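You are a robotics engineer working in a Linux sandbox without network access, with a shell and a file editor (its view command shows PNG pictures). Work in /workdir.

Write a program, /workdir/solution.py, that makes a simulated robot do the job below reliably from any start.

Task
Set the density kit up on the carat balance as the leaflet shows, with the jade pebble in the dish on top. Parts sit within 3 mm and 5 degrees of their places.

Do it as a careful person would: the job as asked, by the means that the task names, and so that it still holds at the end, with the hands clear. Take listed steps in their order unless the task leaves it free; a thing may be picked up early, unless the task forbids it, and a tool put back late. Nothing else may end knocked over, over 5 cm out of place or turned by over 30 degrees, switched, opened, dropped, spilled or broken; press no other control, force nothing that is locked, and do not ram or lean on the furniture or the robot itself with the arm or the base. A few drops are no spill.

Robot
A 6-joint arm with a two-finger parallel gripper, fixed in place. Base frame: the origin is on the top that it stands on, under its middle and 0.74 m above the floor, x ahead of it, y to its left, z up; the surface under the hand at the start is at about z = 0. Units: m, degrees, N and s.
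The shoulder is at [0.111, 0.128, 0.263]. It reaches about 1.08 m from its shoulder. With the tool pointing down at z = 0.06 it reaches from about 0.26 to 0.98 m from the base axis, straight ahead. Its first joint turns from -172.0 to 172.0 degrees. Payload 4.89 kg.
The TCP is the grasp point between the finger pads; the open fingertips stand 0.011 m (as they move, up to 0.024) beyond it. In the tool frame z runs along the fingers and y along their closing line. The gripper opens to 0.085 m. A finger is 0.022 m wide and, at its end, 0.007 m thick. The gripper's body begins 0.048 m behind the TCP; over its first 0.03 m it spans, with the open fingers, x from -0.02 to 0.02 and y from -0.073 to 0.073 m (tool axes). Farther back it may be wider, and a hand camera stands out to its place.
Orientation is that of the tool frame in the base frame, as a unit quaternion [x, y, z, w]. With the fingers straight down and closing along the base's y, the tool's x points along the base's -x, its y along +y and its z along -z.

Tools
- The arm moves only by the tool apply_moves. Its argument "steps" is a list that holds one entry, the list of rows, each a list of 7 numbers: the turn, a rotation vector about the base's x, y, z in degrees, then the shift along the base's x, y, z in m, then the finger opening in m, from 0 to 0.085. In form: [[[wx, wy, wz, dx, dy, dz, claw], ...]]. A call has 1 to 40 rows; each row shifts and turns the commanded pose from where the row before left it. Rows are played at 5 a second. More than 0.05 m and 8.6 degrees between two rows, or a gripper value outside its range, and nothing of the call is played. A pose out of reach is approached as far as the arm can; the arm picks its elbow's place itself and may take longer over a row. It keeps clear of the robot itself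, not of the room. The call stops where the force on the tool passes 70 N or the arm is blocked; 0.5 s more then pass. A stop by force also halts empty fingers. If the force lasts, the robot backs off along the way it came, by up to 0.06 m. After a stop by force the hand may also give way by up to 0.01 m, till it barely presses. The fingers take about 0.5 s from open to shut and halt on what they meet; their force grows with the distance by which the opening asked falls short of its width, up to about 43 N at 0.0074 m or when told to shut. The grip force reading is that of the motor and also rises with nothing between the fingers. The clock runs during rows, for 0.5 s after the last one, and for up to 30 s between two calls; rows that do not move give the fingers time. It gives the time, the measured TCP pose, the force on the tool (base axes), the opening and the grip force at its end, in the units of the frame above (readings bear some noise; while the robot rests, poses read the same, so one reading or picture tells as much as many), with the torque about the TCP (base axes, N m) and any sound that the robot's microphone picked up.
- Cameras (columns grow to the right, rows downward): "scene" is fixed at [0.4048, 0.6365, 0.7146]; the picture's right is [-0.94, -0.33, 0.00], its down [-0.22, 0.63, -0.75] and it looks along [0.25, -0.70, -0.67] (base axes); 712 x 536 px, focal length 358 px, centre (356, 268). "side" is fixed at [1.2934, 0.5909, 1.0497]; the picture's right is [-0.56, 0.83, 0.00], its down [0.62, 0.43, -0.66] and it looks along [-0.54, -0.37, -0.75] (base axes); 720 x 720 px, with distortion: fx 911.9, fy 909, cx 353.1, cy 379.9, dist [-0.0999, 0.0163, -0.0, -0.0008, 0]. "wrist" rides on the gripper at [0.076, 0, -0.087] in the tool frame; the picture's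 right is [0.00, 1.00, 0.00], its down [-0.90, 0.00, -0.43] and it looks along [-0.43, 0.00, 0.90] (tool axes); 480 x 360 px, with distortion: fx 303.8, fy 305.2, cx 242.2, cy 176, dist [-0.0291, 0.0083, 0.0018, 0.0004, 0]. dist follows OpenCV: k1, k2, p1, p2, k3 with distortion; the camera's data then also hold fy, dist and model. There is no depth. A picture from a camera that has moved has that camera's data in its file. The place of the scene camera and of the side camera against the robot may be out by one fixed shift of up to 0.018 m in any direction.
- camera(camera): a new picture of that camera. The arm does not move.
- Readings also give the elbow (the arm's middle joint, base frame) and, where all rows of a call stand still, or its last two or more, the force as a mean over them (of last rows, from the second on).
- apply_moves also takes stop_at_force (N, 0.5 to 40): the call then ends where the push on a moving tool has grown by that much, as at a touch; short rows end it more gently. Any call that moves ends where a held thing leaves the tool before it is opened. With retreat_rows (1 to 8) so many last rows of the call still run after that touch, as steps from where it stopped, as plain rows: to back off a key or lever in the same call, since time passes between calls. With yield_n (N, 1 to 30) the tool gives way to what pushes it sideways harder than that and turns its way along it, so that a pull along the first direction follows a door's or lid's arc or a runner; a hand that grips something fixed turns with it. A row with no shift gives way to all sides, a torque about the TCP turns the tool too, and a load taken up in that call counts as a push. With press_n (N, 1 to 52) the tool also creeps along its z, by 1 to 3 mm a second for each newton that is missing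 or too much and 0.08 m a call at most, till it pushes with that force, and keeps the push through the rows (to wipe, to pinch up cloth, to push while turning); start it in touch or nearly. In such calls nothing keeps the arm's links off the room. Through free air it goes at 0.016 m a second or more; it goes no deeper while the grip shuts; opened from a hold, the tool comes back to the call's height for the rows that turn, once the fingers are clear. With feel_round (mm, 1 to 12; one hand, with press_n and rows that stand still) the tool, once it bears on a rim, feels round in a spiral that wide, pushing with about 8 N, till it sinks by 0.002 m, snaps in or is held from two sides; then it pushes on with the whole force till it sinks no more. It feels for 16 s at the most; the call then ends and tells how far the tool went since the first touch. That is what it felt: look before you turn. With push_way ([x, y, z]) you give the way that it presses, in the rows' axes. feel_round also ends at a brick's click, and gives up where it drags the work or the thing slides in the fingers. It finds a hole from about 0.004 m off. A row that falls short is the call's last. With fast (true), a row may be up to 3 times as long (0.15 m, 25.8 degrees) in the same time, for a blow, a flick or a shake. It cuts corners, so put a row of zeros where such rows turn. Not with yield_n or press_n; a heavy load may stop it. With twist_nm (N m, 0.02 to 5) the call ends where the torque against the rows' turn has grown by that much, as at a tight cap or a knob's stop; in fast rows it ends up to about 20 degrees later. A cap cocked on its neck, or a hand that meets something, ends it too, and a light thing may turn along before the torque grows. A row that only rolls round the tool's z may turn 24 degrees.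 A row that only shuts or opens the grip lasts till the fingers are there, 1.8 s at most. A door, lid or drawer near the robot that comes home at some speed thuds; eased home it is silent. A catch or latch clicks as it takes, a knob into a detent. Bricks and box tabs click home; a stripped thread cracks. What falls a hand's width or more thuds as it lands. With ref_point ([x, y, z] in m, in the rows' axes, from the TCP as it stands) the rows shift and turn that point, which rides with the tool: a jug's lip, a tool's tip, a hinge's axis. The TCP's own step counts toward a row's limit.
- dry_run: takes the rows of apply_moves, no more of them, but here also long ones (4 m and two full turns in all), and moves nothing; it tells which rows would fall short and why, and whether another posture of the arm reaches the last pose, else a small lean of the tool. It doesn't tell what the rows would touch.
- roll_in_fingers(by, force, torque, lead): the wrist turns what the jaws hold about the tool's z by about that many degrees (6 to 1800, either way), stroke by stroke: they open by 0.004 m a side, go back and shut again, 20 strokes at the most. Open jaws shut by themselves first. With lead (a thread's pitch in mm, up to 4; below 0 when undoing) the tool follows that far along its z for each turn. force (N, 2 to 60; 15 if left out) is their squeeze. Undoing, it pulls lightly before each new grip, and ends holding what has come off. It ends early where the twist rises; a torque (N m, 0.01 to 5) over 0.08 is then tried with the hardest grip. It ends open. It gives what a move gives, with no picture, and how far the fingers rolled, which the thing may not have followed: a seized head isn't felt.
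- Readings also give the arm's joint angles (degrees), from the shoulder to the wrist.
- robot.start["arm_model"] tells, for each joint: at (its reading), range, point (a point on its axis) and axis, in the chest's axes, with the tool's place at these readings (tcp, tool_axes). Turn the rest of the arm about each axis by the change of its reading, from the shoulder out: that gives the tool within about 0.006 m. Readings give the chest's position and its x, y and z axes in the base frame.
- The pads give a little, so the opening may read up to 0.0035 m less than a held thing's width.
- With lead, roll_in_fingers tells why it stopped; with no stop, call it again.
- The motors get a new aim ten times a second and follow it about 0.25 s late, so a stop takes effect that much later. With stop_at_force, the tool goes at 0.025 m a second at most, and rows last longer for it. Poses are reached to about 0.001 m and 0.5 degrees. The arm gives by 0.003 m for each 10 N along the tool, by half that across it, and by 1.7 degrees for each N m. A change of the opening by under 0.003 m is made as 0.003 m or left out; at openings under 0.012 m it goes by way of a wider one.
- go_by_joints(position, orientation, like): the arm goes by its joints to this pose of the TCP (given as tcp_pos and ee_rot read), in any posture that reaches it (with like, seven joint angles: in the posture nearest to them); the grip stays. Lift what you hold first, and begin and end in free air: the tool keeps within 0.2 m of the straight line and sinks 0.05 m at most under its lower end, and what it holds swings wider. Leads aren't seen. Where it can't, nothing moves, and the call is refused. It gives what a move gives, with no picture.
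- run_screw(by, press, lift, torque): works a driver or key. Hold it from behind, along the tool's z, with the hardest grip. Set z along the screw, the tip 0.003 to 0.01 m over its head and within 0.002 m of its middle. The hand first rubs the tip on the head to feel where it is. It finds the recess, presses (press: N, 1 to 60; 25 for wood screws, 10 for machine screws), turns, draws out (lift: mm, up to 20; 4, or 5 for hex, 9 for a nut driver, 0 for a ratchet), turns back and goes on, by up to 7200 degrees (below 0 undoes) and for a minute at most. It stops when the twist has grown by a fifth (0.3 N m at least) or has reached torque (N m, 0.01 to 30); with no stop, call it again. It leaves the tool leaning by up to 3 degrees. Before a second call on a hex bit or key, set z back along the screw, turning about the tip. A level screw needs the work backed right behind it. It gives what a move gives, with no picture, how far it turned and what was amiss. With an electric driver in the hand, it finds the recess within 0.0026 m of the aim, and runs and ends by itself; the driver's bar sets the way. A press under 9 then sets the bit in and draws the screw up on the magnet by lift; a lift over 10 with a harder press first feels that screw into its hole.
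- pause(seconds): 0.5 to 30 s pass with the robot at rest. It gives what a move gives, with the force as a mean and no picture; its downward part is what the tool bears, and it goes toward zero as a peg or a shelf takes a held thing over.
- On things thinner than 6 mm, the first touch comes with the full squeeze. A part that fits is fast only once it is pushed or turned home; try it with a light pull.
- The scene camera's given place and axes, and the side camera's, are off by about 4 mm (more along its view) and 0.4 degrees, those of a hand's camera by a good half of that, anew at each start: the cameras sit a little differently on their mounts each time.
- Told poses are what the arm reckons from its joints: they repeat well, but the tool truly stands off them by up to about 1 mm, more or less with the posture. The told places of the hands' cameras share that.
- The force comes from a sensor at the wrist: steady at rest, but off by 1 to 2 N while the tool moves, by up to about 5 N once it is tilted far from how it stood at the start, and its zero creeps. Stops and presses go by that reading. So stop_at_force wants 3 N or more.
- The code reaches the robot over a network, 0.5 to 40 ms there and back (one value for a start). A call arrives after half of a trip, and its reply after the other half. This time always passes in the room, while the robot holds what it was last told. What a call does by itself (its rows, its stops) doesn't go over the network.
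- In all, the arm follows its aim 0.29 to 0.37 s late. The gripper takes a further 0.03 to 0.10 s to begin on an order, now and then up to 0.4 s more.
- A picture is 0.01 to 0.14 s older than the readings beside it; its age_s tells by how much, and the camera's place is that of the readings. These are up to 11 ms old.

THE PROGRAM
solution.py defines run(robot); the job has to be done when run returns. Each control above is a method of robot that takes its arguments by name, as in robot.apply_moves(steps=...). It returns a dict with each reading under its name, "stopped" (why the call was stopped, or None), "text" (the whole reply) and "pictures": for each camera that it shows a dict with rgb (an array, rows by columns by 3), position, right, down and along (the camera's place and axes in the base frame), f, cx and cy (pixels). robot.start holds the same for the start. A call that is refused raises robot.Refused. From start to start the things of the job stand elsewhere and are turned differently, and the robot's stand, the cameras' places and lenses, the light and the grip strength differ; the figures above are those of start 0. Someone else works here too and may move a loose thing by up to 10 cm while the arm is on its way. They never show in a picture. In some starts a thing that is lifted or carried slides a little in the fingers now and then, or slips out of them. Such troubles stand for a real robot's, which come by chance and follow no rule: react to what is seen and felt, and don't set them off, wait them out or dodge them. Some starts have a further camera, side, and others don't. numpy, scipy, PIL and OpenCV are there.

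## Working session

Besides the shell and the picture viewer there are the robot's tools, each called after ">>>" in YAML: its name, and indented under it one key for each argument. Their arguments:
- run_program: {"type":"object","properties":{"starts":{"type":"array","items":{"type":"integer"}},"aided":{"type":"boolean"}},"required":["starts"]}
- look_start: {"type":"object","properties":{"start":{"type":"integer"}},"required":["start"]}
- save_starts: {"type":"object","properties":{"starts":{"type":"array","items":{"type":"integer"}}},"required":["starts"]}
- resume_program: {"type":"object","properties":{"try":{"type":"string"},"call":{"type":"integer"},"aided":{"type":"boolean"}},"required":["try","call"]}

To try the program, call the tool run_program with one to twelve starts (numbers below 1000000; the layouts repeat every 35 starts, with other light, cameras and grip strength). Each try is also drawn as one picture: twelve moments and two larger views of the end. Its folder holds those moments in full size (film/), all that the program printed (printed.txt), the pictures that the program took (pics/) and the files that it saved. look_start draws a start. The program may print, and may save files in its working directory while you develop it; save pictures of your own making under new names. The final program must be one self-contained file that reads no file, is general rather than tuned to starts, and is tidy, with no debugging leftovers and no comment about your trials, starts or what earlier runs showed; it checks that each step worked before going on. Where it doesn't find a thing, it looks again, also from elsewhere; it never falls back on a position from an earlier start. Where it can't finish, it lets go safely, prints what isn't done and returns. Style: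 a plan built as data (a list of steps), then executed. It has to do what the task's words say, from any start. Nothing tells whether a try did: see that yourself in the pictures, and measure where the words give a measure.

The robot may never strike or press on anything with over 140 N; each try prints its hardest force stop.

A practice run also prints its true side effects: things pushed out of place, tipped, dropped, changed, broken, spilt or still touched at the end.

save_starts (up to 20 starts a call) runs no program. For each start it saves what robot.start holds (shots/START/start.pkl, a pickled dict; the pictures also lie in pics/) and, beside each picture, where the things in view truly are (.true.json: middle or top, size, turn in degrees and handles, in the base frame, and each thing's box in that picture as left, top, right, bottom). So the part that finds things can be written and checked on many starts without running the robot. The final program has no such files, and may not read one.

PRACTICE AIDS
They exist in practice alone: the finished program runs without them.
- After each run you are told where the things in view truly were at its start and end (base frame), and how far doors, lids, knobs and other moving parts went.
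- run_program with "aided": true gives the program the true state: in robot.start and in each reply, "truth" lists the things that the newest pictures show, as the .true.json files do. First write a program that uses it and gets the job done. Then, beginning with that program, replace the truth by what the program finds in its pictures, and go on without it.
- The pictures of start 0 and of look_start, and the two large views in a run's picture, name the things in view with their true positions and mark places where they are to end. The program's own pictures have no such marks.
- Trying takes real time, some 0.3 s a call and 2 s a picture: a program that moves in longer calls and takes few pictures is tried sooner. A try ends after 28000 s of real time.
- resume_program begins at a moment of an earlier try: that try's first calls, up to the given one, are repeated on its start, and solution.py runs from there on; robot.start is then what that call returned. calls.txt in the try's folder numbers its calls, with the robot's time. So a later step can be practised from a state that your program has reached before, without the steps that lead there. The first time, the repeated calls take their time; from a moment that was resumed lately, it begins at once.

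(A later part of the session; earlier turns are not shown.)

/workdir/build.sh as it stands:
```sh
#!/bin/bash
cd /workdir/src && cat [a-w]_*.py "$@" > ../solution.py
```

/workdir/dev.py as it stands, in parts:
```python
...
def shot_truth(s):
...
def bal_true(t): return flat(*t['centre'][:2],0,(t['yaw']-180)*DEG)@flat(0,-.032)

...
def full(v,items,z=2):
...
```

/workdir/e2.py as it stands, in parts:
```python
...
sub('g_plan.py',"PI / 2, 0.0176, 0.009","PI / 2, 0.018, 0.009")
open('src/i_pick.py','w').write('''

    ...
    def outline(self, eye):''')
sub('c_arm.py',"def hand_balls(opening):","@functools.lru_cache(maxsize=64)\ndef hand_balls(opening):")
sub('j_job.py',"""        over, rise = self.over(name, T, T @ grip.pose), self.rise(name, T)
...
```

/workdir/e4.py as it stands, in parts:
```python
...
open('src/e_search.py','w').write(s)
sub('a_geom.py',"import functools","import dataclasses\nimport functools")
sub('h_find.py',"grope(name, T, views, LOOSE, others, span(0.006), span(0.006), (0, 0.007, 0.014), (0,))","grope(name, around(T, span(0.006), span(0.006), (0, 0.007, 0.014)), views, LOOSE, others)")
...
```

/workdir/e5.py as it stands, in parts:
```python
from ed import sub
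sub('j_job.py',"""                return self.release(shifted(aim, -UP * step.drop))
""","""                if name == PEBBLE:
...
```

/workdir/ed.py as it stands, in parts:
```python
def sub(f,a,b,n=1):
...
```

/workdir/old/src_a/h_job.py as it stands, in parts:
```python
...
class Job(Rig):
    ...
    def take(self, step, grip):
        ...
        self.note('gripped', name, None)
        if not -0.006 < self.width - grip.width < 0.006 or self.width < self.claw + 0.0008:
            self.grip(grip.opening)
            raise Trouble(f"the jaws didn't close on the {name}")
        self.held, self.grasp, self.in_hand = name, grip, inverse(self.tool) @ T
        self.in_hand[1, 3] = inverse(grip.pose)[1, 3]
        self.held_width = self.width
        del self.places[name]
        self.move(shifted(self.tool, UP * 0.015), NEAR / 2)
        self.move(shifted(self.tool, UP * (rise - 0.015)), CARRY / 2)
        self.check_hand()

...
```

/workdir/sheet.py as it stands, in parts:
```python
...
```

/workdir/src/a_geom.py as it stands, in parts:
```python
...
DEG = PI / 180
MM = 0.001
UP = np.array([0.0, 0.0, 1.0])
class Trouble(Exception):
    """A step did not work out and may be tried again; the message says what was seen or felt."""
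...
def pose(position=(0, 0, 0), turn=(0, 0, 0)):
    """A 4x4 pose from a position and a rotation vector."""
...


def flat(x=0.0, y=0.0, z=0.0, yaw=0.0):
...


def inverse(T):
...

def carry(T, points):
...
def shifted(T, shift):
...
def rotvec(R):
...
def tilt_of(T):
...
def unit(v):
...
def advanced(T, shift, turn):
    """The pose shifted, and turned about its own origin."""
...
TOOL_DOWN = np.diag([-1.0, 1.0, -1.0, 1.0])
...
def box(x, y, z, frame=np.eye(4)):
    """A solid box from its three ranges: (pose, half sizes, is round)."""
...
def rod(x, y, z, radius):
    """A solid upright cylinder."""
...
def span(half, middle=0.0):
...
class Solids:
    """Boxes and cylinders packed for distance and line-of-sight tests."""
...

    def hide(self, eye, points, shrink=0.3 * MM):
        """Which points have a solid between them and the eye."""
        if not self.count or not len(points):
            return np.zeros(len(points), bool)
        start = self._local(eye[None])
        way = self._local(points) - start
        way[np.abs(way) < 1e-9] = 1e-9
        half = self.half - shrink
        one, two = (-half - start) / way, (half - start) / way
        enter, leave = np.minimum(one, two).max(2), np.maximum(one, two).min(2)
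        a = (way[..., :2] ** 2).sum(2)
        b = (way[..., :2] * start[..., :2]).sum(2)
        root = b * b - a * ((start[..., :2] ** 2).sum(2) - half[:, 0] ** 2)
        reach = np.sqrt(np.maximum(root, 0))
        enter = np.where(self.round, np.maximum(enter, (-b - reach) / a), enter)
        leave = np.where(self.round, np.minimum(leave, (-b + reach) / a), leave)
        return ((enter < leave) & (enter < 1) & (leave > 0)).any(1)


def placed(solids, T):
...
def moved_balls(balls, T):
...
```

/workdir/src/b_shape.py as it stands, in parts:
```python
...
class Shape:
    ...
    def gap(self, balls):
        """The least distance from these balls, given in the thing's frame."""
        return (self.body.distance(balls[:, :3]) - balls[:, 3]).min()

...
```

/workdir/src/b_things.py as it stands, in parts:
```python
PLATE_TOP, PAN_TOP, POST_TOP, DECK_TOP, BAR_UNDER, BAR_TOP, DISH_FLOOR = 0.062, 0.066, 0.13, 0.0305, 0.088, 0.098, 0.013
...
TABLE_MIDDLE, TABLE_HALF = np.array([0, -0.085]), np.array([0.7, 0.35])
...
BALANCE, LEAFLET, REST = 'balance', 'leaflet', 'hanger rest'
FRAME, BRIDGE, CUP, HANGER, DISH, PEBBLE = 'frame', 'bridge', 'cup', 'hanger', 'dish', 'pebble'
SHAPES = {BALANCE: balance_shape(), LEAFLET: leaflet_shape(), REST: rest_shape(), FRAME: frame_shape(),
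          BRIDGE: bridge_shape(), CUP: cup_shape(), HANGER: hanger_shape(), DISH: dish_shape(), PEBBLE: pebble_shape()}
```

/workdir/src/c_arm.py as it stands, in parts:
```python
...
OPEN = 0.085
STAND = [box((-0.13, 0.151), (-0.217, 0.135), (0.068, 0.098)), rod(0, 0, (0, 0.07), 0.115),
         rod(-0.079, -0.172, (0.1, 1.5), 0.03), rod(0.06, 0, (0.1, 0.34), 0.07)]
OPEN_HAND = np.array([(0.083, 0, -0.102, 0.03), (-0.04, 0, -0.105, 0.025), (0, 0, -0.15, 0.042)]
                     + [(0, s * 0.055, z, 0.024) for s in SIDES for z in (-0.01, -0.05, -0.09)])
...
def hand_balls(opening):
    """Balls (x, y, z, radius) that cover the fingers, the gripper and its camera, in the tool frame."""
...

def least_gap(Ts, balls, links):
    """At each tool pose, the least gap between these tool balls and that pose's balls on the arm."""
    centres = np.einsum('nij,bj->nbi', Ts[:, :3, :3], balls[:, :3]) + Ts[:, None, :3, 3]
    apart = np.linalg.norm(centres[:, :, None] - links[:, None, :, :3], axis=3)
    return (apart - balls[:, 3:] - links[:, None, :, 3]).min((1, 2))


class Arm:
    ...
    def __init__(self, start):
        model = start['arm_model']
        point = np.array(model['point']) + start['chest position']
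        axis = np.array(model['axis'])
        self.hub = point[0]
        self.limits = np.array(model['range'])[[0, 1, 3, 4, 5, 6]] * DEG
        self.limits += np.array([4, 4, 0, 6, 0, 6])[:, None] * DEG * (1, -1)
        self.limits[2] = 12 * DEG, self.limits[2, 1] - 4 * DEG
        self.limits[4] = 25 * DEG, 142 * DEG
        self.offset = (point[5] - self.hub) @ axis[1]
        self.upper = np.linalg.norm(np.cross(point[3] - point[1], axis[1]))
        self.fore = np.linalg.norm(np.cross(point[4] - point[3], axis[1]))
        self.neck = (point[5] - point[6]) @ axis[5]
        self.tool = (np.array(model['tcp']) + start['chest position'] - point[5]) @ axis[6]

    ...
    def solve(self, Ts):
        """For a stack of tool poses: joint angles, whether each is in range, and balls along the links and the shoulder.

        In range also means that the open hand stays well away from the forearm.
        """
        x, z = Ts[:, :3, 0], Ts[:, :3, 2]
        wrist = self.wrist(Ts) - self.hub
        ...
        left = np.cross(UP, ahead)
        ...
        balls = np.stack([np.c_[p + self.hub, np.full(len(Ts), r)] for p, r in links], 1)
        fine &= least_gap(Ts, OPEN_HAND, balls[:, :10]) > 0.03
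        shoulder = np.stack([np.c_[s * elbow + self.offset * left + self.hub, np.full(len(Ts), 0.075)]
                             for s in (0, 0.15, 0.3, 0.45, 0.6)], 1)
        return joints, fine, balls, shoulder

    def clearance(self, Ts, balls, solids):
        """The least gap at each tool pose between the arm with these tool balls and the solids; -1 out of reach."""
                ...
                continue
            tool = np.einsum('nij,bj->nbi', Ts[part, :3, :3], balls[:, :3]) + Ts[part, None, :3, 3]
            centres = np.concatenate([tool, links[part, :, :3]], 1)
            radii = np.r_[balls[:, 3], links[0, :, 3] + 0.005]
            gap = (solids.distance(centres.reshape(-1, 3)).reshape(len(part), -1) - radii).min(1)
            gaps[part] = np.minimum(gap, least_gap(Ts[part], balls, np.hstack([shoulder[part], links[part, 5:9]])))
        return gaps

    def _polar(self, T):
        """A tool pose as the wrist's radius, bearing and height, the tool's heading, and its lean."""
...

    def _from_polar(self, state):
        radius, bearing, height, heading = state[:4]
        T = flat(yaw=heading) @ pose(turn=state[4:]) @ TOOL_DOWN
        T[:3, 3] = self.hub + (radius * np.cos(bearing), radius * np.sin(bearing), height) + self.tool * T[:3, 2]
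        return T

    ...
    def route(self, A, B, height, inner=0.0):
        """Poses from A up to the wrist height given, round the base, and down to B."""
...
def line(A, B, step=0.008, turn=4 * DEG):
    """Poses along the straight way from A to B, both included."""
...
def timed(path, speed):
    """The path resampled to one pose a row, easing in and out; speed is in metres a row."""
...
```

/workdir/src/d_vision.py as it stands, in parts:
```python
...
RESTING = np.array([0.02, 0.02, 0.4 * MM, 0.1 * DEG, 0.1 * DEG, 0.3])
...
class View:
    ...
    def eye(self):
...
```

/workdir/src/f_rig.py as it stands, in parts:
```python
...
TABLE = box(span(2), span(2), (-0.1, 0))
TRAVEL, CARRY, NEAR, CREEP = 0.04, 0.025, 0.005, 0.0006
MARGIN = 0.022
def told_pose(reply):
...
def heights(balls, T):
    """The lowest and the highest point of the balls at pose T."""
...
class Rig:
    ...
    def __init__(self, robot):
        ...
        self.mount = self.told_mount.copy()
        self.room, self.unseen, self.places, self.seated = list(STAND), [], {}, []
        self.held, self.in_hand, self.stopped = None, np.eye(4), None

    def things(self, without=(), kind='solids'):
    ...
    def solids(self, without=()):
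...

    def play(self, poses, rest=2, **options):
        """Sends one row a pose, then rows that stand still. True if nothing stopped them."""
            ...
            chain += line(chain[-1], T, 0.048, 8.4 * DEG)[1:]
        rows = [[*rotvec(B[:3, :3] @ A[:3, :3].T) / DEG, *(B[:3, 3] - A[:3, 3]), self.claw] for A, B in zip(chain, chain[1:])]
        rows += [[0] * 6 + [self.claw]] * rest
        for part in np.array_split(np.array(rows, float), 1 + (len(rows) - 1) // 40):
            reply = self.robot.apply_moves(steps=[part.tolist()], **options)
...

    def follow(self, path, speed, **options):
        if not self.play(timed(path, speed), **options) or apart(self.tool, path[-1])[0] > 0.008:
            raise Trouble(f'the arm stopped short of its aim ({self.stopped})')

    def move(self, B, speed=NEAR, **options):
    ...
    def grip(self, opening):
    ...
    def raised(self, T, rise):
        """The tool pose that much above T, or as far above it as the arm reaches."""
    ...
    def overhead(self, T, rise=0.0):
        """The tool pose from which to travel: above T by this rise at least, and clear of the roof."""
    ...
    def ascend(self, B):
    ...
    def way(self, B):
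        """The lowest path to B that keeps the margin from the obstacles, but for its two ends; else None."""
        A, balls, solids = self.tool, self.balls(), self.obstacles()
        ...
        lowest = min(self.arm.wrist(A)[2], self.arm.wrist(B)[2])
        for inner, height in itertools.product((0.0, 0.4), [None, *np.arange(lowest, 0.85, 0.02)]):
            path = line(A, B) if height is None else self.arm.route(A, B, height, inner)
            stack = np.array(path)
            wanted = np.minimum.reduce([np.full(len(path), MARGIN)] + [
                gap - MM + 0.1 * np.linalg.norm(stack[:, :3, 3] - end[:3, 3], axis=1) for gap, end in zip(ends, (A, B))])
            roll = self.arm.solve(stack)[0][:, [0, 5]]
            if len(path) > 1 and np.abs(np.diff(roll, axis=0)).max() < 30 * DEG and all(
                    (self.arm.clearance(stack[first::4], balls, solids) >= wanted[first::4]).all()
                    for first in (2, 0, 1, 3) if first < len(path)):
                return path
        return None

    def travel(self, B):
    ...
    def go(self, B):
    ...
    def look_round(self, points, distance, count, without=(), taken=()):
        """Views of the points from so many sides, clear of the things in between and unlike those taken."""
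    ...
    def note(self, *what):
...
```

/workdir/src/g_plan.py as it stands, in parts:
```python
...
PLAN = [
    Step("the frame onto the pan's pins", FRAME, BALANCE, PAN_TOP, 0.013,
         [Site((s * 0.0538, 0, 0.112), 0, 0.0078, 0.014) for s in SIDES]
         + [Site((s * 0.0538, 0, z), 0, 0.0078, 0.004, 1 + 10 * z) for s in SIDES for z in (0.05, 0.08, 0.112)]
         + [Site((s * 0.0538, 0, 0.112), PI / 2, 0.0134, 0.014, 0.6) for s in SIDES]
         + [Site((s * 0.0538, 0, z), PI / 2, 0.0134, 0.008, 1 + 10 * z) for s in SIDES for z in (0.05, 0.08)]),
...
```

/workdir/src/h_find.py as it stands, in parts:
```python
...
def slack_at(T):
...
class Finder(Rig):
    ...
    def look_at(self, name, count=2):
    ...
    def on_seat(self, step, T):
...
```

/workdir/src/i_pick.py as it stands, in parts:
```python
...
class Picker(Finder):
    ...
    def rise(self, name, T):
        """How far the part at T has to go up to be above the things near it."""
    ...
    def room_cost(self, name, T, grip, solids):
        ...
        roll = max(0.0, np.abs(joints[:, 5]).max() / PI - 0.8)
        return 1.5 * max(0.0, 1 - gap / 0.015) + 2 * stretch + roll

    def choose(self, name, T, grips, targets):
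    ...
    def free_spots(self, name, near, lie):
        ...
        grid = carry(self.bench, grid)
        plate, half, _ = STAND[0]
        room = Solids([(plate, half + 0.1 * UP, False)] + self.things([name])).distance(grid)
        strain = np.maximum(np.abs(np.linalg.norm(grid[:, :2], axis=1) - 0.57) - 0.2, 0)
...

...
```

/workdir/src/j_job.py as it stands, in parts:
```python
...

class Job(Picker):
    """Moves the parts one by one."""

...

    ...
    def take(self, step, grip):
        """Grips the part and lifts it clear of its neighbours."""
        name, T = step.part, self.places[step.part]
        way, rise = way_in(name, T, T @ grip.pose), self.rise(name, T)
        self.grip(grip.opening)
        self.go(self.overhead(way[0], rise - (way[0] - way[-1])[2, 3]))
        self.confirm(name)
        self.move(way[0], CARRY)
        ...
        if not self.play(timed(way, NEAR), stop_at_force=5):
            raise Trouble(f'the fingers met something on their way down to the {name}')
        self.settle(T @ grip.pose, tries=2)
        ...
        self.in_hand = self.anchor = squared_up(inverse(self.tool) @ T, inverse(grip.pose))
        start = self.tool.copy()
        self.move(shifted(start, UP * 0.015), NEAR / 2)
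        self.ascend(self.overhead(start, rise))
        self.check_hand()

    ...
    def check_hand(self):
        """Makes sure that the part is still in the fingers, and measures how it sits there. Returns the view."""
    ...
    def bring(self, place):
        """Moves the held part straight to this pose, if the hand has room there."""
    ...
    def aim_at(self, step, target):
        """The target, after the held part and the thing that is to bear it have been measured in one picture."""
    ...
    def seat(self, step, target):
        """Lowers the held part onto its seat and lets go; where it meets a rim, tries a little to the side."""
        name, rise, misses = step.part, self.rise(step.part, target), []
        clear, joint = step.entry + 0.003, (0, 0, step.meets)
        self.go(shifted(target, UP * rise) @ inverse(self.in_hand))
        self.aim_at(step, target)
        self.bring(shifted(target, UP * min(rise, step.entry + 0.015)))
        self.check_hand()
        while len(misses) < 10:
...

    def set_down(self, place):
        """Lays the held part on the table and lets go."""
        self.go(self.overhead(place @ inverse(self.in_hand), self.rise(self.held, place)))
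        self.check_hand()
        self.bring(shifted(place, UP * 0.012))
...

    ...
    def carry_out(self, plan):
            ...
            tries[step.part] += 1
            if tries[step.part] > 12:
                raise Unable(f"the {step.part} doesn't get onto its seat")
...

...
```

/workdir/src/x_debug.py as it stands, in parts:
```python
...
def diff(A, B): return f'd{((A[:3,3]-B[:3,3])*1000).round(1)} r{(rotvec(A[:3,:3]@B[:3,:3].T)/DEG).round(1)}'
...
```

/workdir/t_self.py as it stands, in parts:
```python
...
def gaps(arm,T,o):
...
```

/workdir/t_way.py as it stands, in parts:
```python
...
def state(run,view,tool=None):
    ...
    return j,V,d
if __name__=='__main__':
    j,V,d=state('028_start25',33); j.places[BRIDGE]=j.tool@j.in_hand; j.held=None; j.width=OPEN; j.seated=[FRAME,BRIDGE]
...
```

View /workdir/v/a.png

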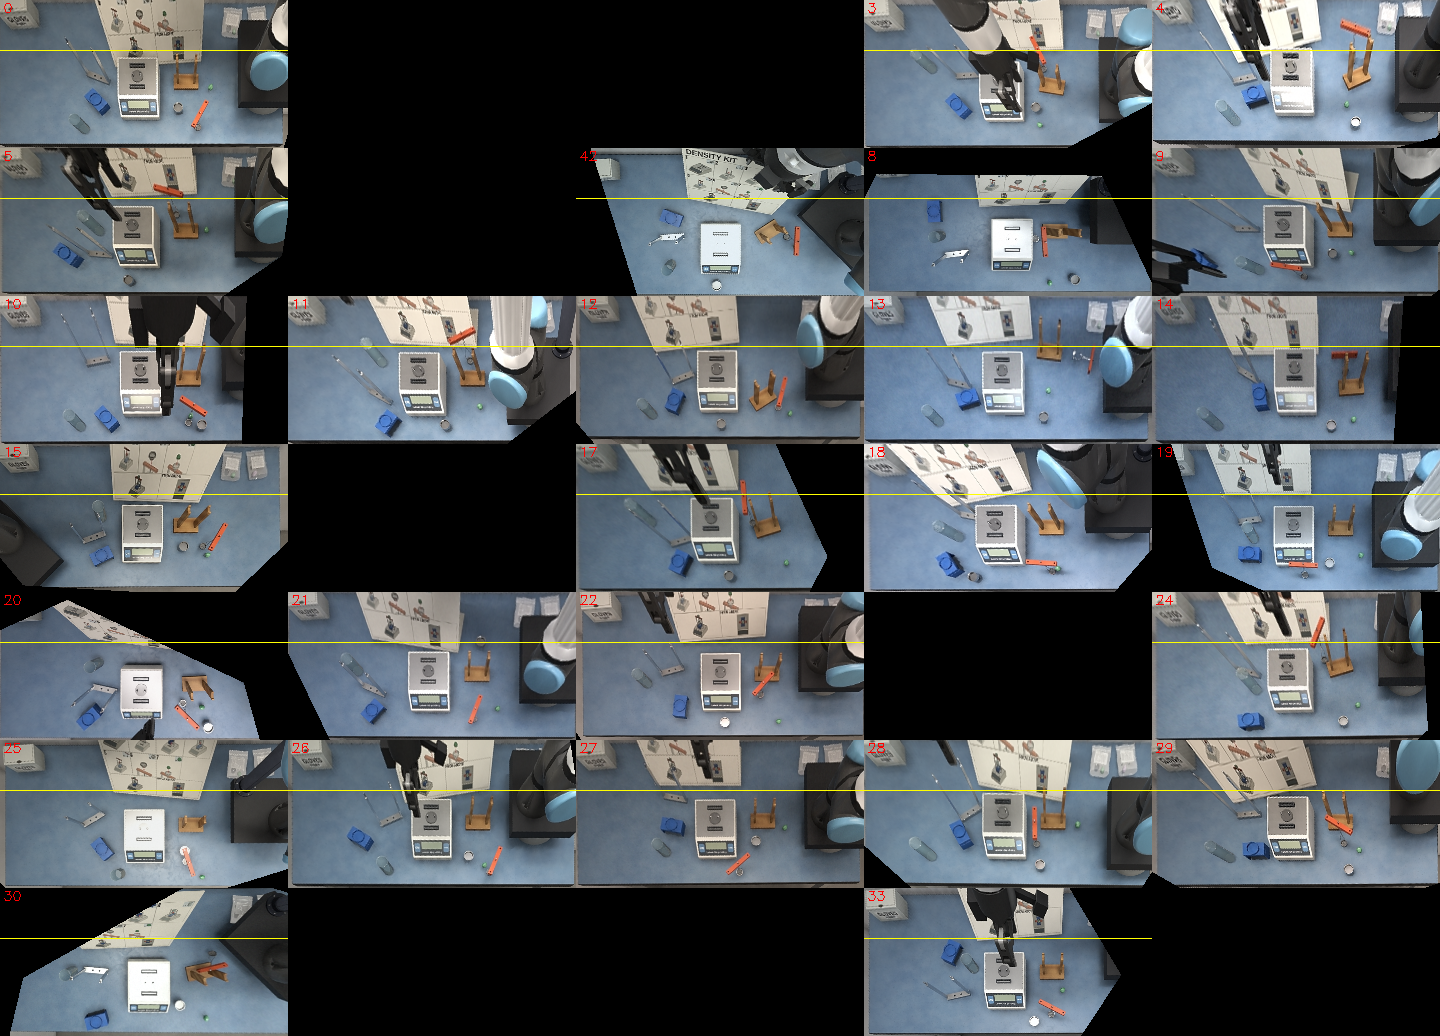

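```bash
cd /workdir && cat ed.py && cat > e1.py <<'E'
from ed import sub
# ---- arm
sub('c_arm.py','''STAND = [box((-0.13, 0.151), (-0.217, 0.135), (0.068, 0.098)), rod(0, 0, (0, 0.07), 0.115),
         rod(-0.079, -0.172, (0.1, 1.5), 0.03), rod(0.06, 0, (0.1, 0.34), 0.07)]
''','''PLATE, COLUMN = box((-0.13, 0.151), (-0.217, 0.135), (0.068, 0.098)), rod(-0.079, -0.172, (0.1, 1.5), 0.03)
STAND = [PLATE, COLUMN, rod(0, 0, (0, 0.07), 0.115), rod(0.06, 0, (0.1, 0.34), 0.07)]
''')
sub('c_arm.py','''def least_gap(Ts, balls, links):
    """At each tool pose, the least gap between these tool balls and that pose's balls on the arm."""
    centres = np.einsum('nij,bj->nbi', Ts[:, :3, :3], balls[:, :3]) + Ts[:, None, :3, 3]
    apart = np.linalg.norm(centres[:, :, None] - links[:, None, :, :3], axis=3)
    return (apart - balls[:, 3:] - links[:, None, :, 3]).min((1, 2))
''','''def balls_at(Ts, balls):
    """The tool's balls at each of a stack of tool poses."""
    centres = np.einsum('nij,bj->nbi', Ts[:, :3, :3], balls[:, :3]) + Ts[:, None, :3, 3]
    return np.dstack([centres, np.tile(balls[:, 3], (len(Ts), 1))])


def least_gap(these, those):
    """For each pose, the least gap between its two sets of balls."""
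    distance = np.linalg.norm(these[:, :, None, :3] - those[:, None, :, :3], axis=3)
    return (distance - these[:, :, None, 3] - those[:, None, :, 3]).min((1, 2))
''')
sub('c_arm.py','''        In range also means that the open hand stays well away from the forearm.
''','''        In range also means that the arm keeps clear of itself and of its stand.
''')
sub('c_arm.py','''        fine &= least_gap(Ts, OPEN_HAND, balls[:, :10]) > 0.03
        shoulder = np.stack([np.c_[s * elbow + self.offset * left + self.hub, np.full(len(Ts), 0.075)]
                             for s in (0, 0.15, 0.3, 0.45, 0.6)], 1)
''','''        shoulder = np.stack([np.c_[s * elbow + self.offset * left + self.hub, np.full(len(Ts), 0.075)]
                             for s in (0, 0.15, 0.3, 0.45, 0.6)], 1)
        fine &= (least_gap(balls_at(Ts, OPEN_HAND), balls[:, :10]) > 0.03) & (least_gap(balls[:, 13:17], shoulder) > 0.015)
        fine &= (self.body.gaps(balls[:, 1:17]) > 0.005) & (self.body.gaps(balls[:, [0, 17, 18, 19, 20]]) > 0.024)
''')
sub('c_arm.py','''        self.hub = point[0]
''','''        self.hub, self.body, self.stand = point[0], Solids([PLATE, COLUMN]), Solids(STAND)
''')
sub('c_arm.py','''            tool = np.einsum('nij,bj->nbi', Ts[part, :3, :3], balls[:, :3]) + Ts[part, None, :3, 3]
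            centres = np.concatenate([tool, links[part, :, :3]], 1)
            radii = np.r_[balls[:, 3], links[0, :, 3] + 0.005]
            gap = (solids.distance(centres.reshape(-1, 3)).reshape(len(part), -1) - radii).min(1)
            gaps[part] = np.minimum(gap, least_gap(Ts[part], balls, np.hstack([shoulder[part], links[part, 5:9]])))
''','''            tool = balls_at(Ts[part], balls)
            gaps[part] = np.min([solids.gaps(tool), solids.gaps(links[part]) - 0.005, self.stand.gaps(tool),
                                 least_gap(tool, shoulder[part]) - 0.012, least_gap(tool, links[part, 5:9])], 0)
''')
sub('a_geom.py','''    def hide(self, eye''','''    def gaps(self, balls):
        """For each of several sets of balls, the least gap to the solids."""
        return (self.distance(balls[..., :3].reshape(-1, 3)).reshape(balls.shape[:2]) - balls[..., 3]).min(1)

    def hide(self, eye''')
sub('a_geom.py','''        return (self.body.distance(balls[:, :3]) - balls[:, 3]).min()''','''        return self.body.gaps(balls[None])[0]''')
sub('c_arm.py','''    def _from_polar(self, state):
        radius, bearing, height, heading = state[:4]
        T = flat(yaw=heading) @ pose(turn=state[4:]) @ TOOL_DOWN
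''','''    def turned(self, A, B, shares):
        """The tool's orientations so far along the way from A to B, the way round that the wrist allows."""
        a, b = self._polar(A), self._polar(B)
        return np.array([self._from_polar(a + share * (b - a)) for share in shares])[:, :3, :3]

    def _from_polar(self, state):
        radius, bearing, height, heading = state[:4]
        T = flat(yaw=heading) @ pose(turn=state[4:]) @ TOOL_DOWN
''')
sub('i_pick.py','''        plate, half, _ = STAND[0]
''','''        plate, half, _ = PLATE
''')
# ---- rig
sub('f_rig.py','''self.seated = list(STAND), [], {}, []
        self.held, self.in_hand, self.stopped = None, np.eye(4), None
''','''self.seated = [], [], {}, []
        self.held, self.in_hand, self.stopped, self.balked = None, np.eye(4), None, []
''')
sub('f_rig.py','''    def play(self, poses''','''    def rows(self, chain):
        return [[*rotvec(B[:3, :3] @ A[:3, :3].T) / DEG, *(B[:3, 3] - A[:3, 3]), self.claw] for A, B in zip(chain, chain[1:])]

    def in_reach(self, path):
        """Whether the joints follow the path without a jump, and the robot's own dry run finds nothing in their way."""
        if np.abs(np.diff(self.arm.solve(np.array([self.tool, *path]))[0][:, [0, 5]], axis=0)).max() > 30 * DEG:
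            return False
        chain = [self.tool] + list(path)[::-1 - len(path) // 38][::-1]
        with contextlib.suppress(self.robot.Refused):
            return 'would fall short' not in self.robot.dry_run(steps=[np.array(self.rows(chain)).tolist()])
        return False

    def play(self, poses''')
sub('f_rig.py','''        rows = [[*rotvec(B[:3, :3] @ A[:3, :3].T) / DEG, *(B[:3, 3] - A[:3, 3]), self.claw] for A, B in zip(chain, chain[1:])]
        rows += [[0] * 6 + [self.claw]] * rest
''','''        rows = self.rows(chain) + [[0] * 6 + [self.claw]] * rest
''')
sub('f_rig.py','''        if not self.play(timed(path, speed), **options) or apart(self.tool, path[-1])[0] > 0.008:
            raise Trouble(f'the arm stopped short of its aim ({self.stopped})')
''','''        if not self.play(timed(path, speed), **options):
            raise Trouble(f'the arm stopped on its way ({self.stopped})')
        if apart(self.tool, path[-1])[0] > 0.008:
            self.balked.append(path[-1])
            raise Trouble('the arm fell short of its aim')
''')
sub('f_rig.py','''        """The lowest path to B that keeps the margin from the obstacles, but for its two ends; else None."""''',
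'''        """The lowest path to B that keeps the margin from the obstacles, or failing that half of it; else None.

        Near the two ends, it need not be clearer than they are.
        """''')
sub('f_rig.py','''        for inner, height in itertools.product((0.0, 0.4), [None, *np.arange(lowest, 0.85, 0.02)]):
            path = line(A, B) if height is None else self.arm.route(A, B, height, inner)
            stack = np.array(path)
            wanted = np.minimum.reduce([np.full(len(path), MARGIN)] + [
                gap - MM + 0.1 * np.linalg.norm(stack[:, :3, 3] - end[:3, 3], axis=1) for gap, end in zip(ends, (A, B))])
            roll = self.arm.solve(stack)[0][:, [0, 5]]
            if len(path) > 1 and np.abs(np.diff(roll, axis=0)).max() < 30 * DEG and all(
                    (self.arm.clearance(stack[first::4], balls, solids) >= wanted[first::4]).all()
                    for first in (2, 0, 1, 3) if first < len(path)):
                return path
        return None
''','''        for share, inner, height in itertools.product((1.0, 0.5), (0.0, 0.4), [None, *np.arange(lowest, 0.85, 0.02)]):
            path = np.array(line(A, B) if height is None else self.arm.route(A, B, height, inner))
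            wanted = np.min([np.full(len(path), share * MARGIN)] + [
                min(gap - MM, share * gap) + 0.15 * np.linalg.norm((path - end)[:, :2, 3], axis=1) for gap, end in zip(ends, (A, B))], 0)
            if len(path) > 1 and all((self.arm.clearance(path[first::4], balls, solids) >= wanted[first::4]).all()
                                     for first in (2, 0, 1, 3) if first < len(path)) and self.in_reach(path):
                return path
        return None
''')
# ---- picker
sub('i_pick.py','''        return 1.5 * max(0.0, 1 - gap / 0.015) + 2 * stretch + roll
''','''        failures = sum(apart(tool, old)[0] < 0.12 and apart(tool, old)[1] < 20 * DEG for old in self.balked)
        return 1.5 * max(0.0, 1 - gap / 0.015) + 2 * stretch + roll + 1.5 * failures
''')
# ---- job
sub('j_job.py','class Job(Picker):','class Job(Carrier):')
sub('j_job.py','''        """Grips the part and lifts it clear of its neighbours."""''','''        """Grips the part and lifts it a little."""''')
sub('j_job.py','''            raise Trouble(f'the fingers met something''','''            self.balked.append(way[-1])
            raise Trouble(f'the fingers met something''')
sub('j_job.py','''            self.grip(grip.opening)
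            raise Trouble(f"the jaws didn't''','''            self.grip(grip.opening)
            self.balked.append(way[-1])
            raise Trouble(f"the jaws didn't''')
sub('j_job.py','''        start = self.tool.copy()
        self.move(shifted(start, UP * 0.015), NEAR / 2)
        self.ascend(self.overhead(start, rise))
''','''        self.move(shifted(self.tool, UP * 0.015), NEAR / 2)
''')
sub('j_job.py','''        name, rise, misses = step.part, self.rise(step.part, target), []
''','''        name, misses = step.part, []
''')
sub('j_job.py','''        self.go(shifted(target, UP * rise) @ inverse(self.in_hand))
        self.aim_at(step, target)
        self.bring(shifted(target, UP * min(rise, step.entry + 0.015)))
''','''        self.carry_over(shifted(target, UP * (step.entry + 0.015)))
        self.aim_at(step, target)
        self.bring(shifted(target, UP * (step.entry + 0.015)))
''')
sub('j_job.py','''        self.go(self.overhead(place @ inverse(self.in_hand), self.rise(self.held, place)))
''','''        self.carry_over(shifted(place, UP * 0.012))
''')
sub('j_job.py','''            if tries[step.part] > 12:''','''            if tries[step.part] > 30:''')
E
python e1.py && cat > src/i_ride.py <<'E'


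# ---------------------------------------------------------------- carrying

class Relief:
    """A map of how high the things on the table stand."""

    def __init__(self, balls, cell=0.003):
        self.corner, self.cell = balls[:, :2].min(0) - 0.1, cell
        self.map = np.zeros(self._cells(balls[:, :2].max(0) + 0.1)[::-1], np.float32)
        for ball in balls[np.argsort(balls[:, 2] + balls[:, 3])]:
            cv2.circle(self.map, self._cells(ball[:2]).tolist(), round(ball[3] / cell), ball[2] + ball[3], -1)

    def _cells(self, points):
        return np.round((points - self.corner) / self.cell).astype(int)

    def lowest(self, Ts, balls):
        """The tool poses, moved up or down till these tool balls just clear the things."""
        placed_balls, out = balls_at(Ts, balls), Ts.copy()
        cells = np.clip(self._cells(placed_balls[..., :2]), 0, np.array(self.map.shape[::-1]) - 1)
        reach, under = np.ceil(balls[:, 3] / self.cell).astype(int), np.zeros(cells.shape[:2])
        for size in np.unique(reach).tolist():
            wide = cv2.dilate(self.map, cv2.getStructuringElement(cv2.MORPH_ELLIPSE, (2 * size + 1,) * 2))
            under[:, reach == size] = wide[cells[:, reach == size, 1], cells[:, reach == size, 0]]
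        out[:, 2, 3] += (under + balls[:, 3] - placed_balls[..., 2]).max(1)
        return out


def grown(balls, by):
    return balls + (0, 0, 0, by)


def cheapest_way(points, risk, start, goal):
    """The cells of a grid from start to goal along which length times risk adds up to the least; else None."""
    queue, reached = [(0.0, start, [])], set()
    while queue:
        cost, cell, trail = heapq.heappop(queue)
        if cell == goal:
            return trail + [cell]
        if cell not in reached:
            reached.add(cell)
            for near in itertools.product(*(range(max(at - 1, 0), min(at + 2, size)) for at, size in zip(cell, risk.shape))):
                step = np.linalg.norm(points[near] - points[cell]) * (risk[near] + risk[cell]) + 1e-6
                if near not in reached and np.isfinite(step):
                    heapq.heappush(queue, (cost + step, near, trail + [cell]))
    return None


class Carrier(Picker):
    """Carries a part low over the table and away from its edges, so that no harm comes of a fall."""

    def low_way(self, B):
        """A path round and just over the things, from above the tool's pose to above B; else None."""
        A, load = self.tool, moved_balls(SHAPES[self.held].balls, self.in_hand)
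        middle = carry(self.in_hand, SHAPES[self.held].middle)
        start, ahead = carry(A, middle), (carry(B, middle) - carry(A, middle)) * (1, 1, 0)
        count = int(max(np.linalg.norm(ahead) / 0.02, apart(A, B)[1] / (8 * DEG), 4))
        turns = self.arm.turned(A, B, np.linspace(0, 1, 201))

        def poses(cells):
            share, aside = (cells[:, :1] - 4) / count, (cells[:, 1:] - 10) * 0.02
            Ts = np.tile(np.eye(4), (len(cells), 1, 1))
            Ts[:, :3, :3] = turns[np.round(np.interp(share[:, 0], (0.05, 0.8), (0, 200))).astype(int)]
            Ts[:, :3, 3] = start + share * ahead + aside * np.cross(UP, unit(ahead)) - Ts[:, :3, :3] @ middle
            return Ts

        relief = Relief(np.vstack([grown(moved_balls(SHAPES[name].balls, T), 0 if name in (BALANCE, *self.seated) else 0.01)
                                   for name, T in self.places.items()]))
        balls = np.vstack([grown(hand_balls(np.clip(self.width, 0, OPEN)), 0.01), grown(load, 0.014)])
        clutter = box(span(2), (-1, -0.23), (0, 0.1), self.bench)
        grid = np.indices((count + 9, 21)).transpose(1, 2, 0)
        Ts = relief.lowest(poses(grid.reshape(-1, 2)), grown(balls, 0.005))
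        points = Ts[:, :3, :3] @ middle + Ts[:, :3, 3]
        inside = (TABLE_HALF - np.abs(carry(inverse(self.bench), points)[:, :2] - TABLE_MIDDLE)).min(1)
        risk = (0.03 + balls_at(Ts, load)[..., 2].min(1)) * (1 + 3 * np.exp(-inside / 0.08))
        fixed = Solids([clutter] + self.room + self.things(set(self.places) - {LEAFLET}))
        risk[self.arm.clearance(Ts, balls[::3], fixed) < 0] = np.inf
        cells = cheapest_way(points.reshape(*grid.shape[:2], 3), risk.reshape(grid.shape[:2]), (4, 10), (4 + count, 10))
        if cells is None:
            return None
        cells = np.repeat(np.array([cells[0]] + cells + [cells[-1]], float), 4, axis=0)
        path = relief.lowest(poses(ndimage.uniform_filter1d(ndimage.uniform_filter1d(cells, 8, 0, mode='nearest'), 8, 0, mode='nearest')), balls)
        path[[0, -1], 2, 3] = np.maximum(path[[0, -1], 2, 3], (A[2, 3], B[2, 3]))
        along = np.r_[0, np.cumsum([np.linalg.norm((two - one)[:2, 3]) + 0.08 * apart(one, two)[1] for one, two in zip(path, path[1:])])]
        path[:, 2, 3] = (path[:, 2, 3] - 1.5 * np.maximum(np.abs(along - along[:, None]) - 0.008, 0)).max(1)
        clear = self.arm.clearance(path, self.balls(), Solids([TABLE, clutter] + self.solids())).min() > 0.005
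        return path if clear and self.in_reach(path) else None

    def carry_over(self, place):
        """Takes the held part to a pose above this one: the low way, or else over everything."""
        name, B = self.held, place @ inverse(self.in_hand)
        all_known = not self.lost and len(self.places) == len(SHAPES) - 1
        path = self.low_way(B) if all_known else None
        self.note('way', name, 'high' if path is None else f'low {[round(heights(self.balls(), T)[0] * 1000) for T in path[::8]]}')
        if path is None:
            self.ascend(self.overhead(self.tool, self.rise(name, self.tool @ self.in_hand)))
            self.go(self.overhead(B, self.rise(name, place)))
        else:
            self.ascend(path[0])
            self.follow([self.tool, *path], CARRY)
E
sed -i 's/^TRAVEL, CARRY, NEAR, CREEP = 0.04, 0.025,/TRAVEL, CARRY, NEAR, CREEP = 0.04, 0.022,/' src/f_rig.py; ./build.sh x_debug.py; python -c "import solution"
```

```text
def sub(f,a,b,n=1):
    f='/workdir/src/'+f
    s=open(f).read(); assert a in s,(f,a); open(f,'w').write(s.replace(a,b) if n==0 else s.replace(a,b,n))Traceback (most recent call last):
  File "/workdir/e1.py", line 52, in <module>
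    sub('a_geom.py','''        return (self.body.distance(balls[:, :3]) - balls[:, 3]).min()''','''        return self.body.gaps(balls[None])[0]''')
    ~~~^^^^^^^^^^^^^^^^^^^^^^^^^^^^^^^^^^^^^^^^^^^^^^^^^^^^^^^^^^^^^^^^^^^^^^^^^^^^^^^^^^^^^^^^^^^^^^^^^^^^^^^^^^^^^^^^^^^^^^^^^^^^^^^^^^^^^^^^^^^^^
  File "/workdir/ed.py", line 3, in sub
    s=open(f).read(); assert a in s,(f,a); open(f,'w').write(s.replace(a,b) if n==0 else s.replace(a,b,n))
                             ^^^^^^
AssertionError: ('/workdir/src/a_geom.py', '        return (self.body.distance(balls[:, :3]) - balls[:, 3]).min()')
```

```bash
cd /workdir && cp old/src_e/*.py src/ && sed -i "s/sub('a_geom.py','''        return (self.body/sub('b_shape.py','''        return (self.body/" e1.py && python e1.py && cat > src/i_ride.py <<'E'


# ---------------------------------------------------------------- carrying

class Relief:
    """A map of how high the things on the table stand."""

    def __init__(self, balls, cell=0.003):
        self.corner, self.cell = balls[:, :2].min(0) - 0.1, cell
        self.map = np.zeros(self._cells(balls[:, :2].max(0) + 0.1)[::-1], np.float32)
        for ball in balls[np.argsort(balls[:, 2] + balls[:, 3])]:
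            cv2.circle(self.map, self._cells(ball[:2]).tolist(), round(ball[3] / cell), ball[2] + ball[3], -1)

    def _cells(self, points):
        return np.round((points - self.corner) / self.cell).astype(int)

    def lowest(self, Ts, balls):
        """The tool poses, moved up or down till these tool balls just clear the things."""
        centres, out = balls_at(Ts, balls), Ts.copy()
        cells = np.clip(self._cells(centres[..., :2]), 0, np.array(self.map.shape[::-1]) - 1)
        reach, under = np.ceil(balls[:, 3] / self.cell).astype(int), np.zeros(cells.shape[:2])
        for size in np.unique(reach).tolist():
            wide = cv2.dilate(self.map, cv2.getStructuringElement(cv2.MORPH_ELLIPSE, (2 * size + 1,) * 2))
            under[:, reach == size] = wide[cells[:, reach == size, 1], cells[:, reach == size, 0]]
        out[:, 2, 3] += (under + balls[:, 3] - centres[..., 2]).max(1)
        return out


def grown(balls, by):
    return balls + (0, 0, 0, by)


def cheapest_way(points, risk, start, goal):
    """The cells of a grid from start to goal along which length times risk adds up to the least; else None."""
    queue, reached = [(0.0, start, [])], set()
    while queue:
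        cost, cell, trail = heapq.heappop(queue)
        if cell == goal:
            return trail + [cell]
        if cell not in reached:
            reached.add(cell)
            for near in itertools.product(*(range(max(at - 1, 0), min(at + 2, size)) for at, size in zip(cell, risk.shape))):
                if near not in reached and np.isfinite(risk[near] + risk[cell]):
                    length = np.linalg.norm(points[near] - points[cell]) + MM
                    heapq.heappush(queue, (cost + length * (risk[near] + risk[cell]), near, trail + [cell]))
    return None


class Carrier(Picker):
    """Carries a part low over the table and away from its edges, so that no harm comes of a fall."""

    def low_way(self, B):
        """A path round and just over the things, from above the tool's pose to above B; else None."""
        A, load = self.tool, moved_balls(SHAPES[self.held].balls, self.in_hand)
        middle = carry(self.in_hand, SHAPES[self.held].middle)
        start, ahead = carry(A, middle), (carry(B, middle) - carry(A, middle)) * (1, 1, 0)
        count = int(max(np.linalg.norm(ahead) / 0.02, apart(A, B)[1] / (8 * DEG), 4))
        turns = self.arm.turned(A, B, np.linspace(0, 1, 201))

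        def poses(cells):
            share, aside = (cells[:, :1] - 4) / count, (cells[:, 1:] - 10) * 0.02
            Ts = np.tile(np.eye(4), (len(cells), 1, 1))
            Ts[:, :3, :3] = turns[np.round(np.interp(share[:, 0], (0.05, 0.8), (0, 200))).astype(int)]
            Ts[:, :3, 3] = start + share * ahead + aside * np.cross(UP, unit(ahead)) - Ts[:, :3, :3] @ middle
            return Ts

        relief = Relief(np.vstack([grown(moved_balls(SHAPES[name].balls, T), 0 if name in (BALANCE, *self.seated) else 0.01)
                                   for name, T in self.places.items()]))
        balls = np.vstack([grown(hand_balls(np.clip(self.width, 0, OPEN)), 0.01), grown(load, 0.014)])
        clutter = box(span(2), (-1, -0.23), (0, 0.1), self.bench)
        grid = np.indices((count + 9, 21)).transpose(1, 2, 0)
        Ts = relief.lowest(poses(grid.reshape(-1, 2)), grown(balls, 0.005))
        points = Ts[:, :3, :3] @ middle + Ts[:, :3, 3]
        inside = (TABLE_HALF - np.abs(carry(inverse(self.bench), points)[:, :2] - TABLE_MIDDLE)).min(1)
        risk = (0.03 + balls_at(Ts, load)[..., 2].min(1)) * (1 + 3 * np.exp(-inside / 0.08))
        fixed = Solids([clutter] + self.room + self.things(set(self.places) - {LEAFLET}))
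        risk[self.arm.clearance(Ts, balls[::3], fixed) < 0] = np.inf
        cells = cheapest_way(points.reshape(*grid.shape[:2], 3), risk.reshape(grid.shape[:2]), (4, 10), (4 + count, 10))
        if cells is None:
            return None
        cells = np.repeat(np.array([cells[0]] + cells + [cells[-1]], float), 4, axis=0)
        path = relief.lowest(poses(ndimage.gaussian_filter1d(cells, 2.5, 0, mode='nearest', truncate=2.8)), balls)
        path[[0, -1], 2, 3] = np.maximum(path[[0, -1], 2, 3], (A[2, 3], B[2, 3]))
        along = np.r_[0, np.cumsum([np.linalg.norm((two - one)[:2, 3]) + 0.08 * apart(one, two)[1] for one, two in zip(path, path[1:])])]
        path[:, 2, 3] = (path[:, 2, 3] - 1.5 * np.maximum(np.abs(along - along[:, None]) - 0.008, 0)).max(1)
        clear = self.arm.clearance(path, self.balls(), Solids([TABLE, clutter] + self.solids())).min() > 0.005
        return path if clear and self.in_reach(path) else None

    def carry_over(self, place):
        """Takes the held part to a pose above this one: the low way, or else over everything."""
        name, B = self.held, place @ inverse(self.in_hand)
        all_known = not self.lost and len(self.places) == len(SHAPES) - 1
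        path = self.low_way(B) if all_known else None
        self.note('way', name, 'high' if path is None else f'low {[round(heights(self.balls(), T)[0] * 1000) for T in path[::8]]}')
        if path is None:
            self.ascend(self.overhead(self.tool, self.rise(name, self.tool @ self.in_hand)))
            self.go(self.overhead(B, self.rise(name, place)))
        else:
            self.ascend(path[0])
            self.follow([self.tool, *path], CARRY)
E
sed -i 's/^TRAVEL, CARRY, NEAR, CREEP = 0.04, 0.025,/TRAVEL, CARRY, NEAR, CREEP = 0.04, 0.022,/' src/f_rig.py; ./build.sh x_debug.py; python -c "import solution"; ls runs | grep -v "^00" | sed 's/.*start//' | awk '{print $1%35}' | sort -n | uniq | tr '\n' ' '
```

```text
0 1 2 3 4 5 6 7 8 9 10 11 12 13 14 15 16 17 18 19 20 21 22 23 24 25 26 27 28 29 30 31 32 33 34 
```

```bash
cd /workdir && cat > mk_worlds.py <<'E'
from dev import *
N={'weighing frame':FRAME,'beaker bridge':BRIDGE,'density cup':CUP,'basket hanger':HANGER,'weighing dish':DISH,'jade pebble':PEBBLE,'hanger rest':REST}
W={}
for r in sorted(glob.glob('runs/0[12]*/log.pkl')):
    k=int(r.split('start')[1][:-8])%35
    d=pickle.load(open(r,'rb')); seen=False
    for e in d['log']:
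        if e[0]=='note' and 'chosen frame' in e[1]: seen=True
        if seen and e[0]=='view':
            if len(e[3])==9: W[k]=dict(start=d['start'],places=dict(e[3]),src=r)
            break
print(sorted(W))
for k in range(35):
    if k in W: continue
    kk=42 if k==7 else k; t=shot_truth(kk); s=pickle.load(open(f'shots/{kk}/start.pkl','rb')); s.pop('pictures')
    P={BALANCE:bal_true(t['carat balance'])}
    for a,n in N.items(): P[n]=flat(*t[a]['centre'][:2],0,t[a]['yaw']*DEG)
    L=flat(*t['leaflet']['centre'][:2],0,(t['leaflet']['yaw']-180)*DEG); P[LEAFLET]=L@flat(0,.0965)
    W[k]=dict(start=s,places=P,src='truth'); print(k,'truth',t['basket hanger']['tilt'])
pickle.dump(W,open('worlds.pkl','wb'))
t=shot_truth(0); print(flat(*t['leaflet']['centre'][:2],0,(t['leaflet']['yaw']-180)*DEG)@flat(0,.0965), W[0]['places'][LEAFLET])
E
OMP_NUM_THREADS=1 python mk_worlds.py
cat > t_sim.py <<'E'
"""kinematic harness: t_sim.py SLIPPROB SEED layouts..."""
from dev import *
import types,io
from multiprocessing import Pool
W=pickle.load(open('worlds.pkl','rb')); PICS=pickle.load(open('shots/0/start.pkl','rb'))
class Robot:
    class Refused(Exception): pass
    def __init__(s,k,p,seed):
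        s.start=PICS; s.truth={n:T.copy() for n,T in W[k]['places'].items()}; s.p=p; s.rng=np.random.default_rng(seed*100+k)
        s.T=told_pose(PICS); s.w=OPEN; s.held=None; s.log=[]; s.worst=(1,''); s.high=[]; s.rows=0
    def dry_run(s,steps): return {}
    def apply_moves(s,steps,**o):
        j=s.job; stopped=None; chain=[]
        for r in steps[0]:
            s.T=advanced(s.T,r[3:6],np.array(r[:3])*DEG); chain.append(s.T); s.rows+=1
            if s.held and r[6]>s.w+.002: s.truth[s.held]=s.let(s.held,s.T@s.rel); s.held=None
            if not s.held:
                s.w=r[6]
                g=s.pending
                if g and r[6]<g[1].width and apart(s.T,s.truth[g[0]]@g[1].pose)[0]<.002:
                    s.held=g[0]; s.rel=inverse(s.T)@s.truth.pop(g[0]); s.w=g[1].width; s.pending=None
            elif np.linalg.norm(r[3:6])>.004:
                P=s.T@s.rel; s.high.append(heights(SHAPES[s.held].balls,P)[0])
                if s.rng.random()<s.p/30: s.drop(P); s.w=r[6]; stopped='left'; break
        if np.abs(np.array(steps[0])[:,:6]).max()>0:
            near=[n for n in s.truth if n not in ((s.pending[0],) if s.pending else ())]
            S=Solids([TABLE]*0+[x for n in near for x in placed(SHAPES[n].solids,s.truth[n])]); g=j.arm.clearance(chain,hand_balls(s.w),S).min()
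            if s.held and np.abs(np.array(steps[0])[:,3:5]).sum()>.03:
                g=min(g,Solids([TABLE]+[x for n in near for x in placed(SHAPES[n].solids,s.truth[n])]).gaps(balls_at(np.array(chain)@s.rel,SHAPES[s.held].balls)).min())
            if g<s.worst[0] and s.doing not in('release','feel','centre'): s.worst=(g,s.doing)
        return dict(tcp_pos=s.T[:3,3].copy(),ee_rot=Rotation.from_matrix(s.T[:3,:3]).as_quat(),gripper_width=s.w,stopped=stopped)
    def let(s,n,T):
        if n==PEBBLE and T[2,3]>.1: return flat(*(T[:2,3]+s.rng.normal(0,.003,2)),T[2,3]-.0066)
        if T[2,3]>.055 and tilt_of(T)<.01: return shifted(T,-UP*.0006)
        if any(abs(tilt_of(T)-tilt_of(t))<.01 for t in SHAPES[n].tips): return flat(*T[:2,3])
        return shifted(T,-UP*carry(T,SHAPES[n].edges[:,:3])[:,2].min())
    def drop(s,P):
        n=s.held; sh=SHAPES[n]; s.held=None; B=s.truth[BALANCE]
        S=Solids([(PLATE[0],PLATE[1]+.1*UP,False)]+[x for m,T in s.truth.items() for x in placed(SHAPES[m].solids,T)])
        for k in range(999):
            T=flat(*(carry(P,sh.middle)[:2]+s.rng.normal(0,.03+.001*k,2)),0,s.rng.uniform(0,7))@sh.lies[s.rng.integers(len(sh.lies))]
            if S.gaps(moved_balls(sh.balls,T)[None])[0]>0.002 and -.2<carry(inverse(B)@T,sh.middle)[1]<.24: break
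        s.truth[n]=T; s.log.append(f'drop {n} t{tilt_of(T)/DEG:.0f} {carry(inverse(B)@T,sh.middle)[:2].round(2)}')
class Sim(Job):
    def look(s): return types.SimpleNamespace(eye=(s.tool@s.mount)[:3,3],tool=s.tool.copy())
    def survey(s):
        s.places=dict(s.robot.truth); s.bench=s.places[BALANCE]; s.room.append(box(span(2),(-1,-.41),(0,2),s.bench))
        s.tool=s.robot.T=s.raised(s.tool,.1); s.look_round(carry(s.bench,(0,0,PAN_TOP)),.2,4,[BALANCE])
    def examine(s,n):
        s.robot.doing='examine'; k=2 if slack_at(s.places[n]) is RESTING else 4
        if len(s.look_at(n,k))<k: s.robot.log.append(f'FEW views {n}')
        return True
    def find_again(s,n):
        s.robot.doing='find'; s.lost.discard(n); s.places[n]=s.robot.truth[n]
        if len(s.look_round(s.places[n][:3,3]*(1,1,0)+.03*UP,.38,4,[n]))<4: s.robot.log.append(f'FEW far views {n}')
        return s.examine(n)
    def confirm(s,n): return s.places[n]
    def measure_in_hand(s,v): pass
    def aim_at(s,step,t): s.check_hand(); return t
    def is_seated(s,step,views):
        if len(views)<3: s.robot.log.append(f'FEW seat views {step.part}')
        s.places[step.part]=s.robot.truth[step.part]; return s.on_seat(step,s.places[step.part])
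    def take(s,step,g): s.robot.doing='take '+step.part; s.robot.pending=(step.part,g); Job.take(s,step,g)
    def carry_over(s,p): s.robot.doing='carry '+s.held; t=time.process_time(); Job.carry_over(s,p); s.robot.doing='put '+s.held
    def release(s,T): s.robot.doing='release'; Job.release(s,T); s.robot.doing='after'
    def feel_cup(s): s.robot.doing='feel'; Job.feel_cup(s); s.places[CUP]=s.robot.truth[CUP]; s.fallen-={CUP} if s.places[CUP][2,2]>0 else set()
    def centre_pebble(s): s.robot.doing='centre'; Job.centre_pebble(s); s.robot.truth[PEBBLE][:2,3]=s.places[DISH][:2,3]; s.robot.doing='after'
    def note(s,what,name,x=None,*m):
        if what=='way' and (x=='high' or VERBOSE): s.robot.log.append(f'{name} {x}')
        if what=='event' and m: s.robot.log.append(f'{m[0]}')
VERBOSE=os.environ.get('V')
def one(a):
    k,p,seed=a; r=Robot(k,p,seed); r.pending=None; r.doing='survey'; j=r.job=Sim(r); t=time.time(); out=io.StringIO()
    with contextlib.redirect_stdout(out):
        try: j.survey(); j.carry_out(PLAN); res='ok'
        except (Trouble,Unable) as e: res=f'FAIL {e}'
    tr=collections.Counter(l[:40] for l in out.getvalue().splitlines() if '(left)' not in l)
    h=np.array(r.high)
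    return f'{k} {res} gap {r.worst[0]*1000:.0f} {r.worst[1]} rows {r.rows} carry {len(h)} >.1:{(h>.1).sum()} >.18:{(h>.18).sum()} {time.time()-t:.0f}s {dict(tr) or ""} '+'; '.join(r.log)
if __name__=='__main__':
    ks=[int(a) for a in sys.argv[3:]] or range(35)
    with Pool(2) as P:
        for o in P.imap(one,[(k,float(sys.argv[1]),int(sys.argv[2])) for k in ks]): print(o,flush=True)
E
V=1 OMP_NUM_THREADS=1 timeout 500 python t_sim.py 0 0 0 25
```

```text
[0, 1, 2, 3, 4, 5, 6, 7, 8, 9, 10, 11, 12, 13, 14, 15, 16, 17, 18, 19, 20, 21, 22, 23, 24, 25, 26, 27, 28, 29, 30, 31, 32, 33, 34]
[[ 0.99756405 -0.06975647  0.          0.5152685 ]
 [ 0.06975647  0.99756405  0.         -0.13373507]
 [ 0.          0.          1.          0.        ]
 [ 0.          0.          0.          1.        ]] [[ 0.99783779 -0.06572323  0.00044749  0.51555873]
 [ 0.06572403  0.99783564 -0.00209381 -0.13355715]
 [-0.00030891  0.0021187   0.99999771  0.00205157]
 [ 0.          0.          0.          1.        ]]
0 ok gap 2 put pebble rows 1629 carry 165 >.1:81 >.18:26 8s  frame low [16, 19, 76, 76, 93, 93, 95]; bridge low [15, 14, 82, 159, 202, 202, 202]; cup low [16, 14, 14, 14, 14, 60, 76, 107, 112, 112]; hanger low [15, 14, 14, 46, 46, 46, 76, 153, 177, 177]; dish low [22, 43, 110, 179, 224, 229, 230]; pebble low [81, 78, 14, 14, 14, 38, 134, 216, 238, 242]
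25 ok gap 2 put pebble rows 1778 carry 187 >.1:89 >.18:27 9s {'no free way was found for the arm; tryin': 1} frame high; frame low [135, 135, 102, 79]; frame low [15, 14, 14, 14, 76, 76, 93, 93, 93]; bridge low [15, 14, 84, 157, 201, 201, 201]; cup low [15, 28, 62, 76, 83, 106, 112, 113]; hanger low [45, 45, 45, 76, 77, 150, 177, 177]; dish low [31, 52, 115, 179, 224, 228, 230]; pebble low [15, 14, 14, 14, 14, 45, 115, 189, 242, 242]
```

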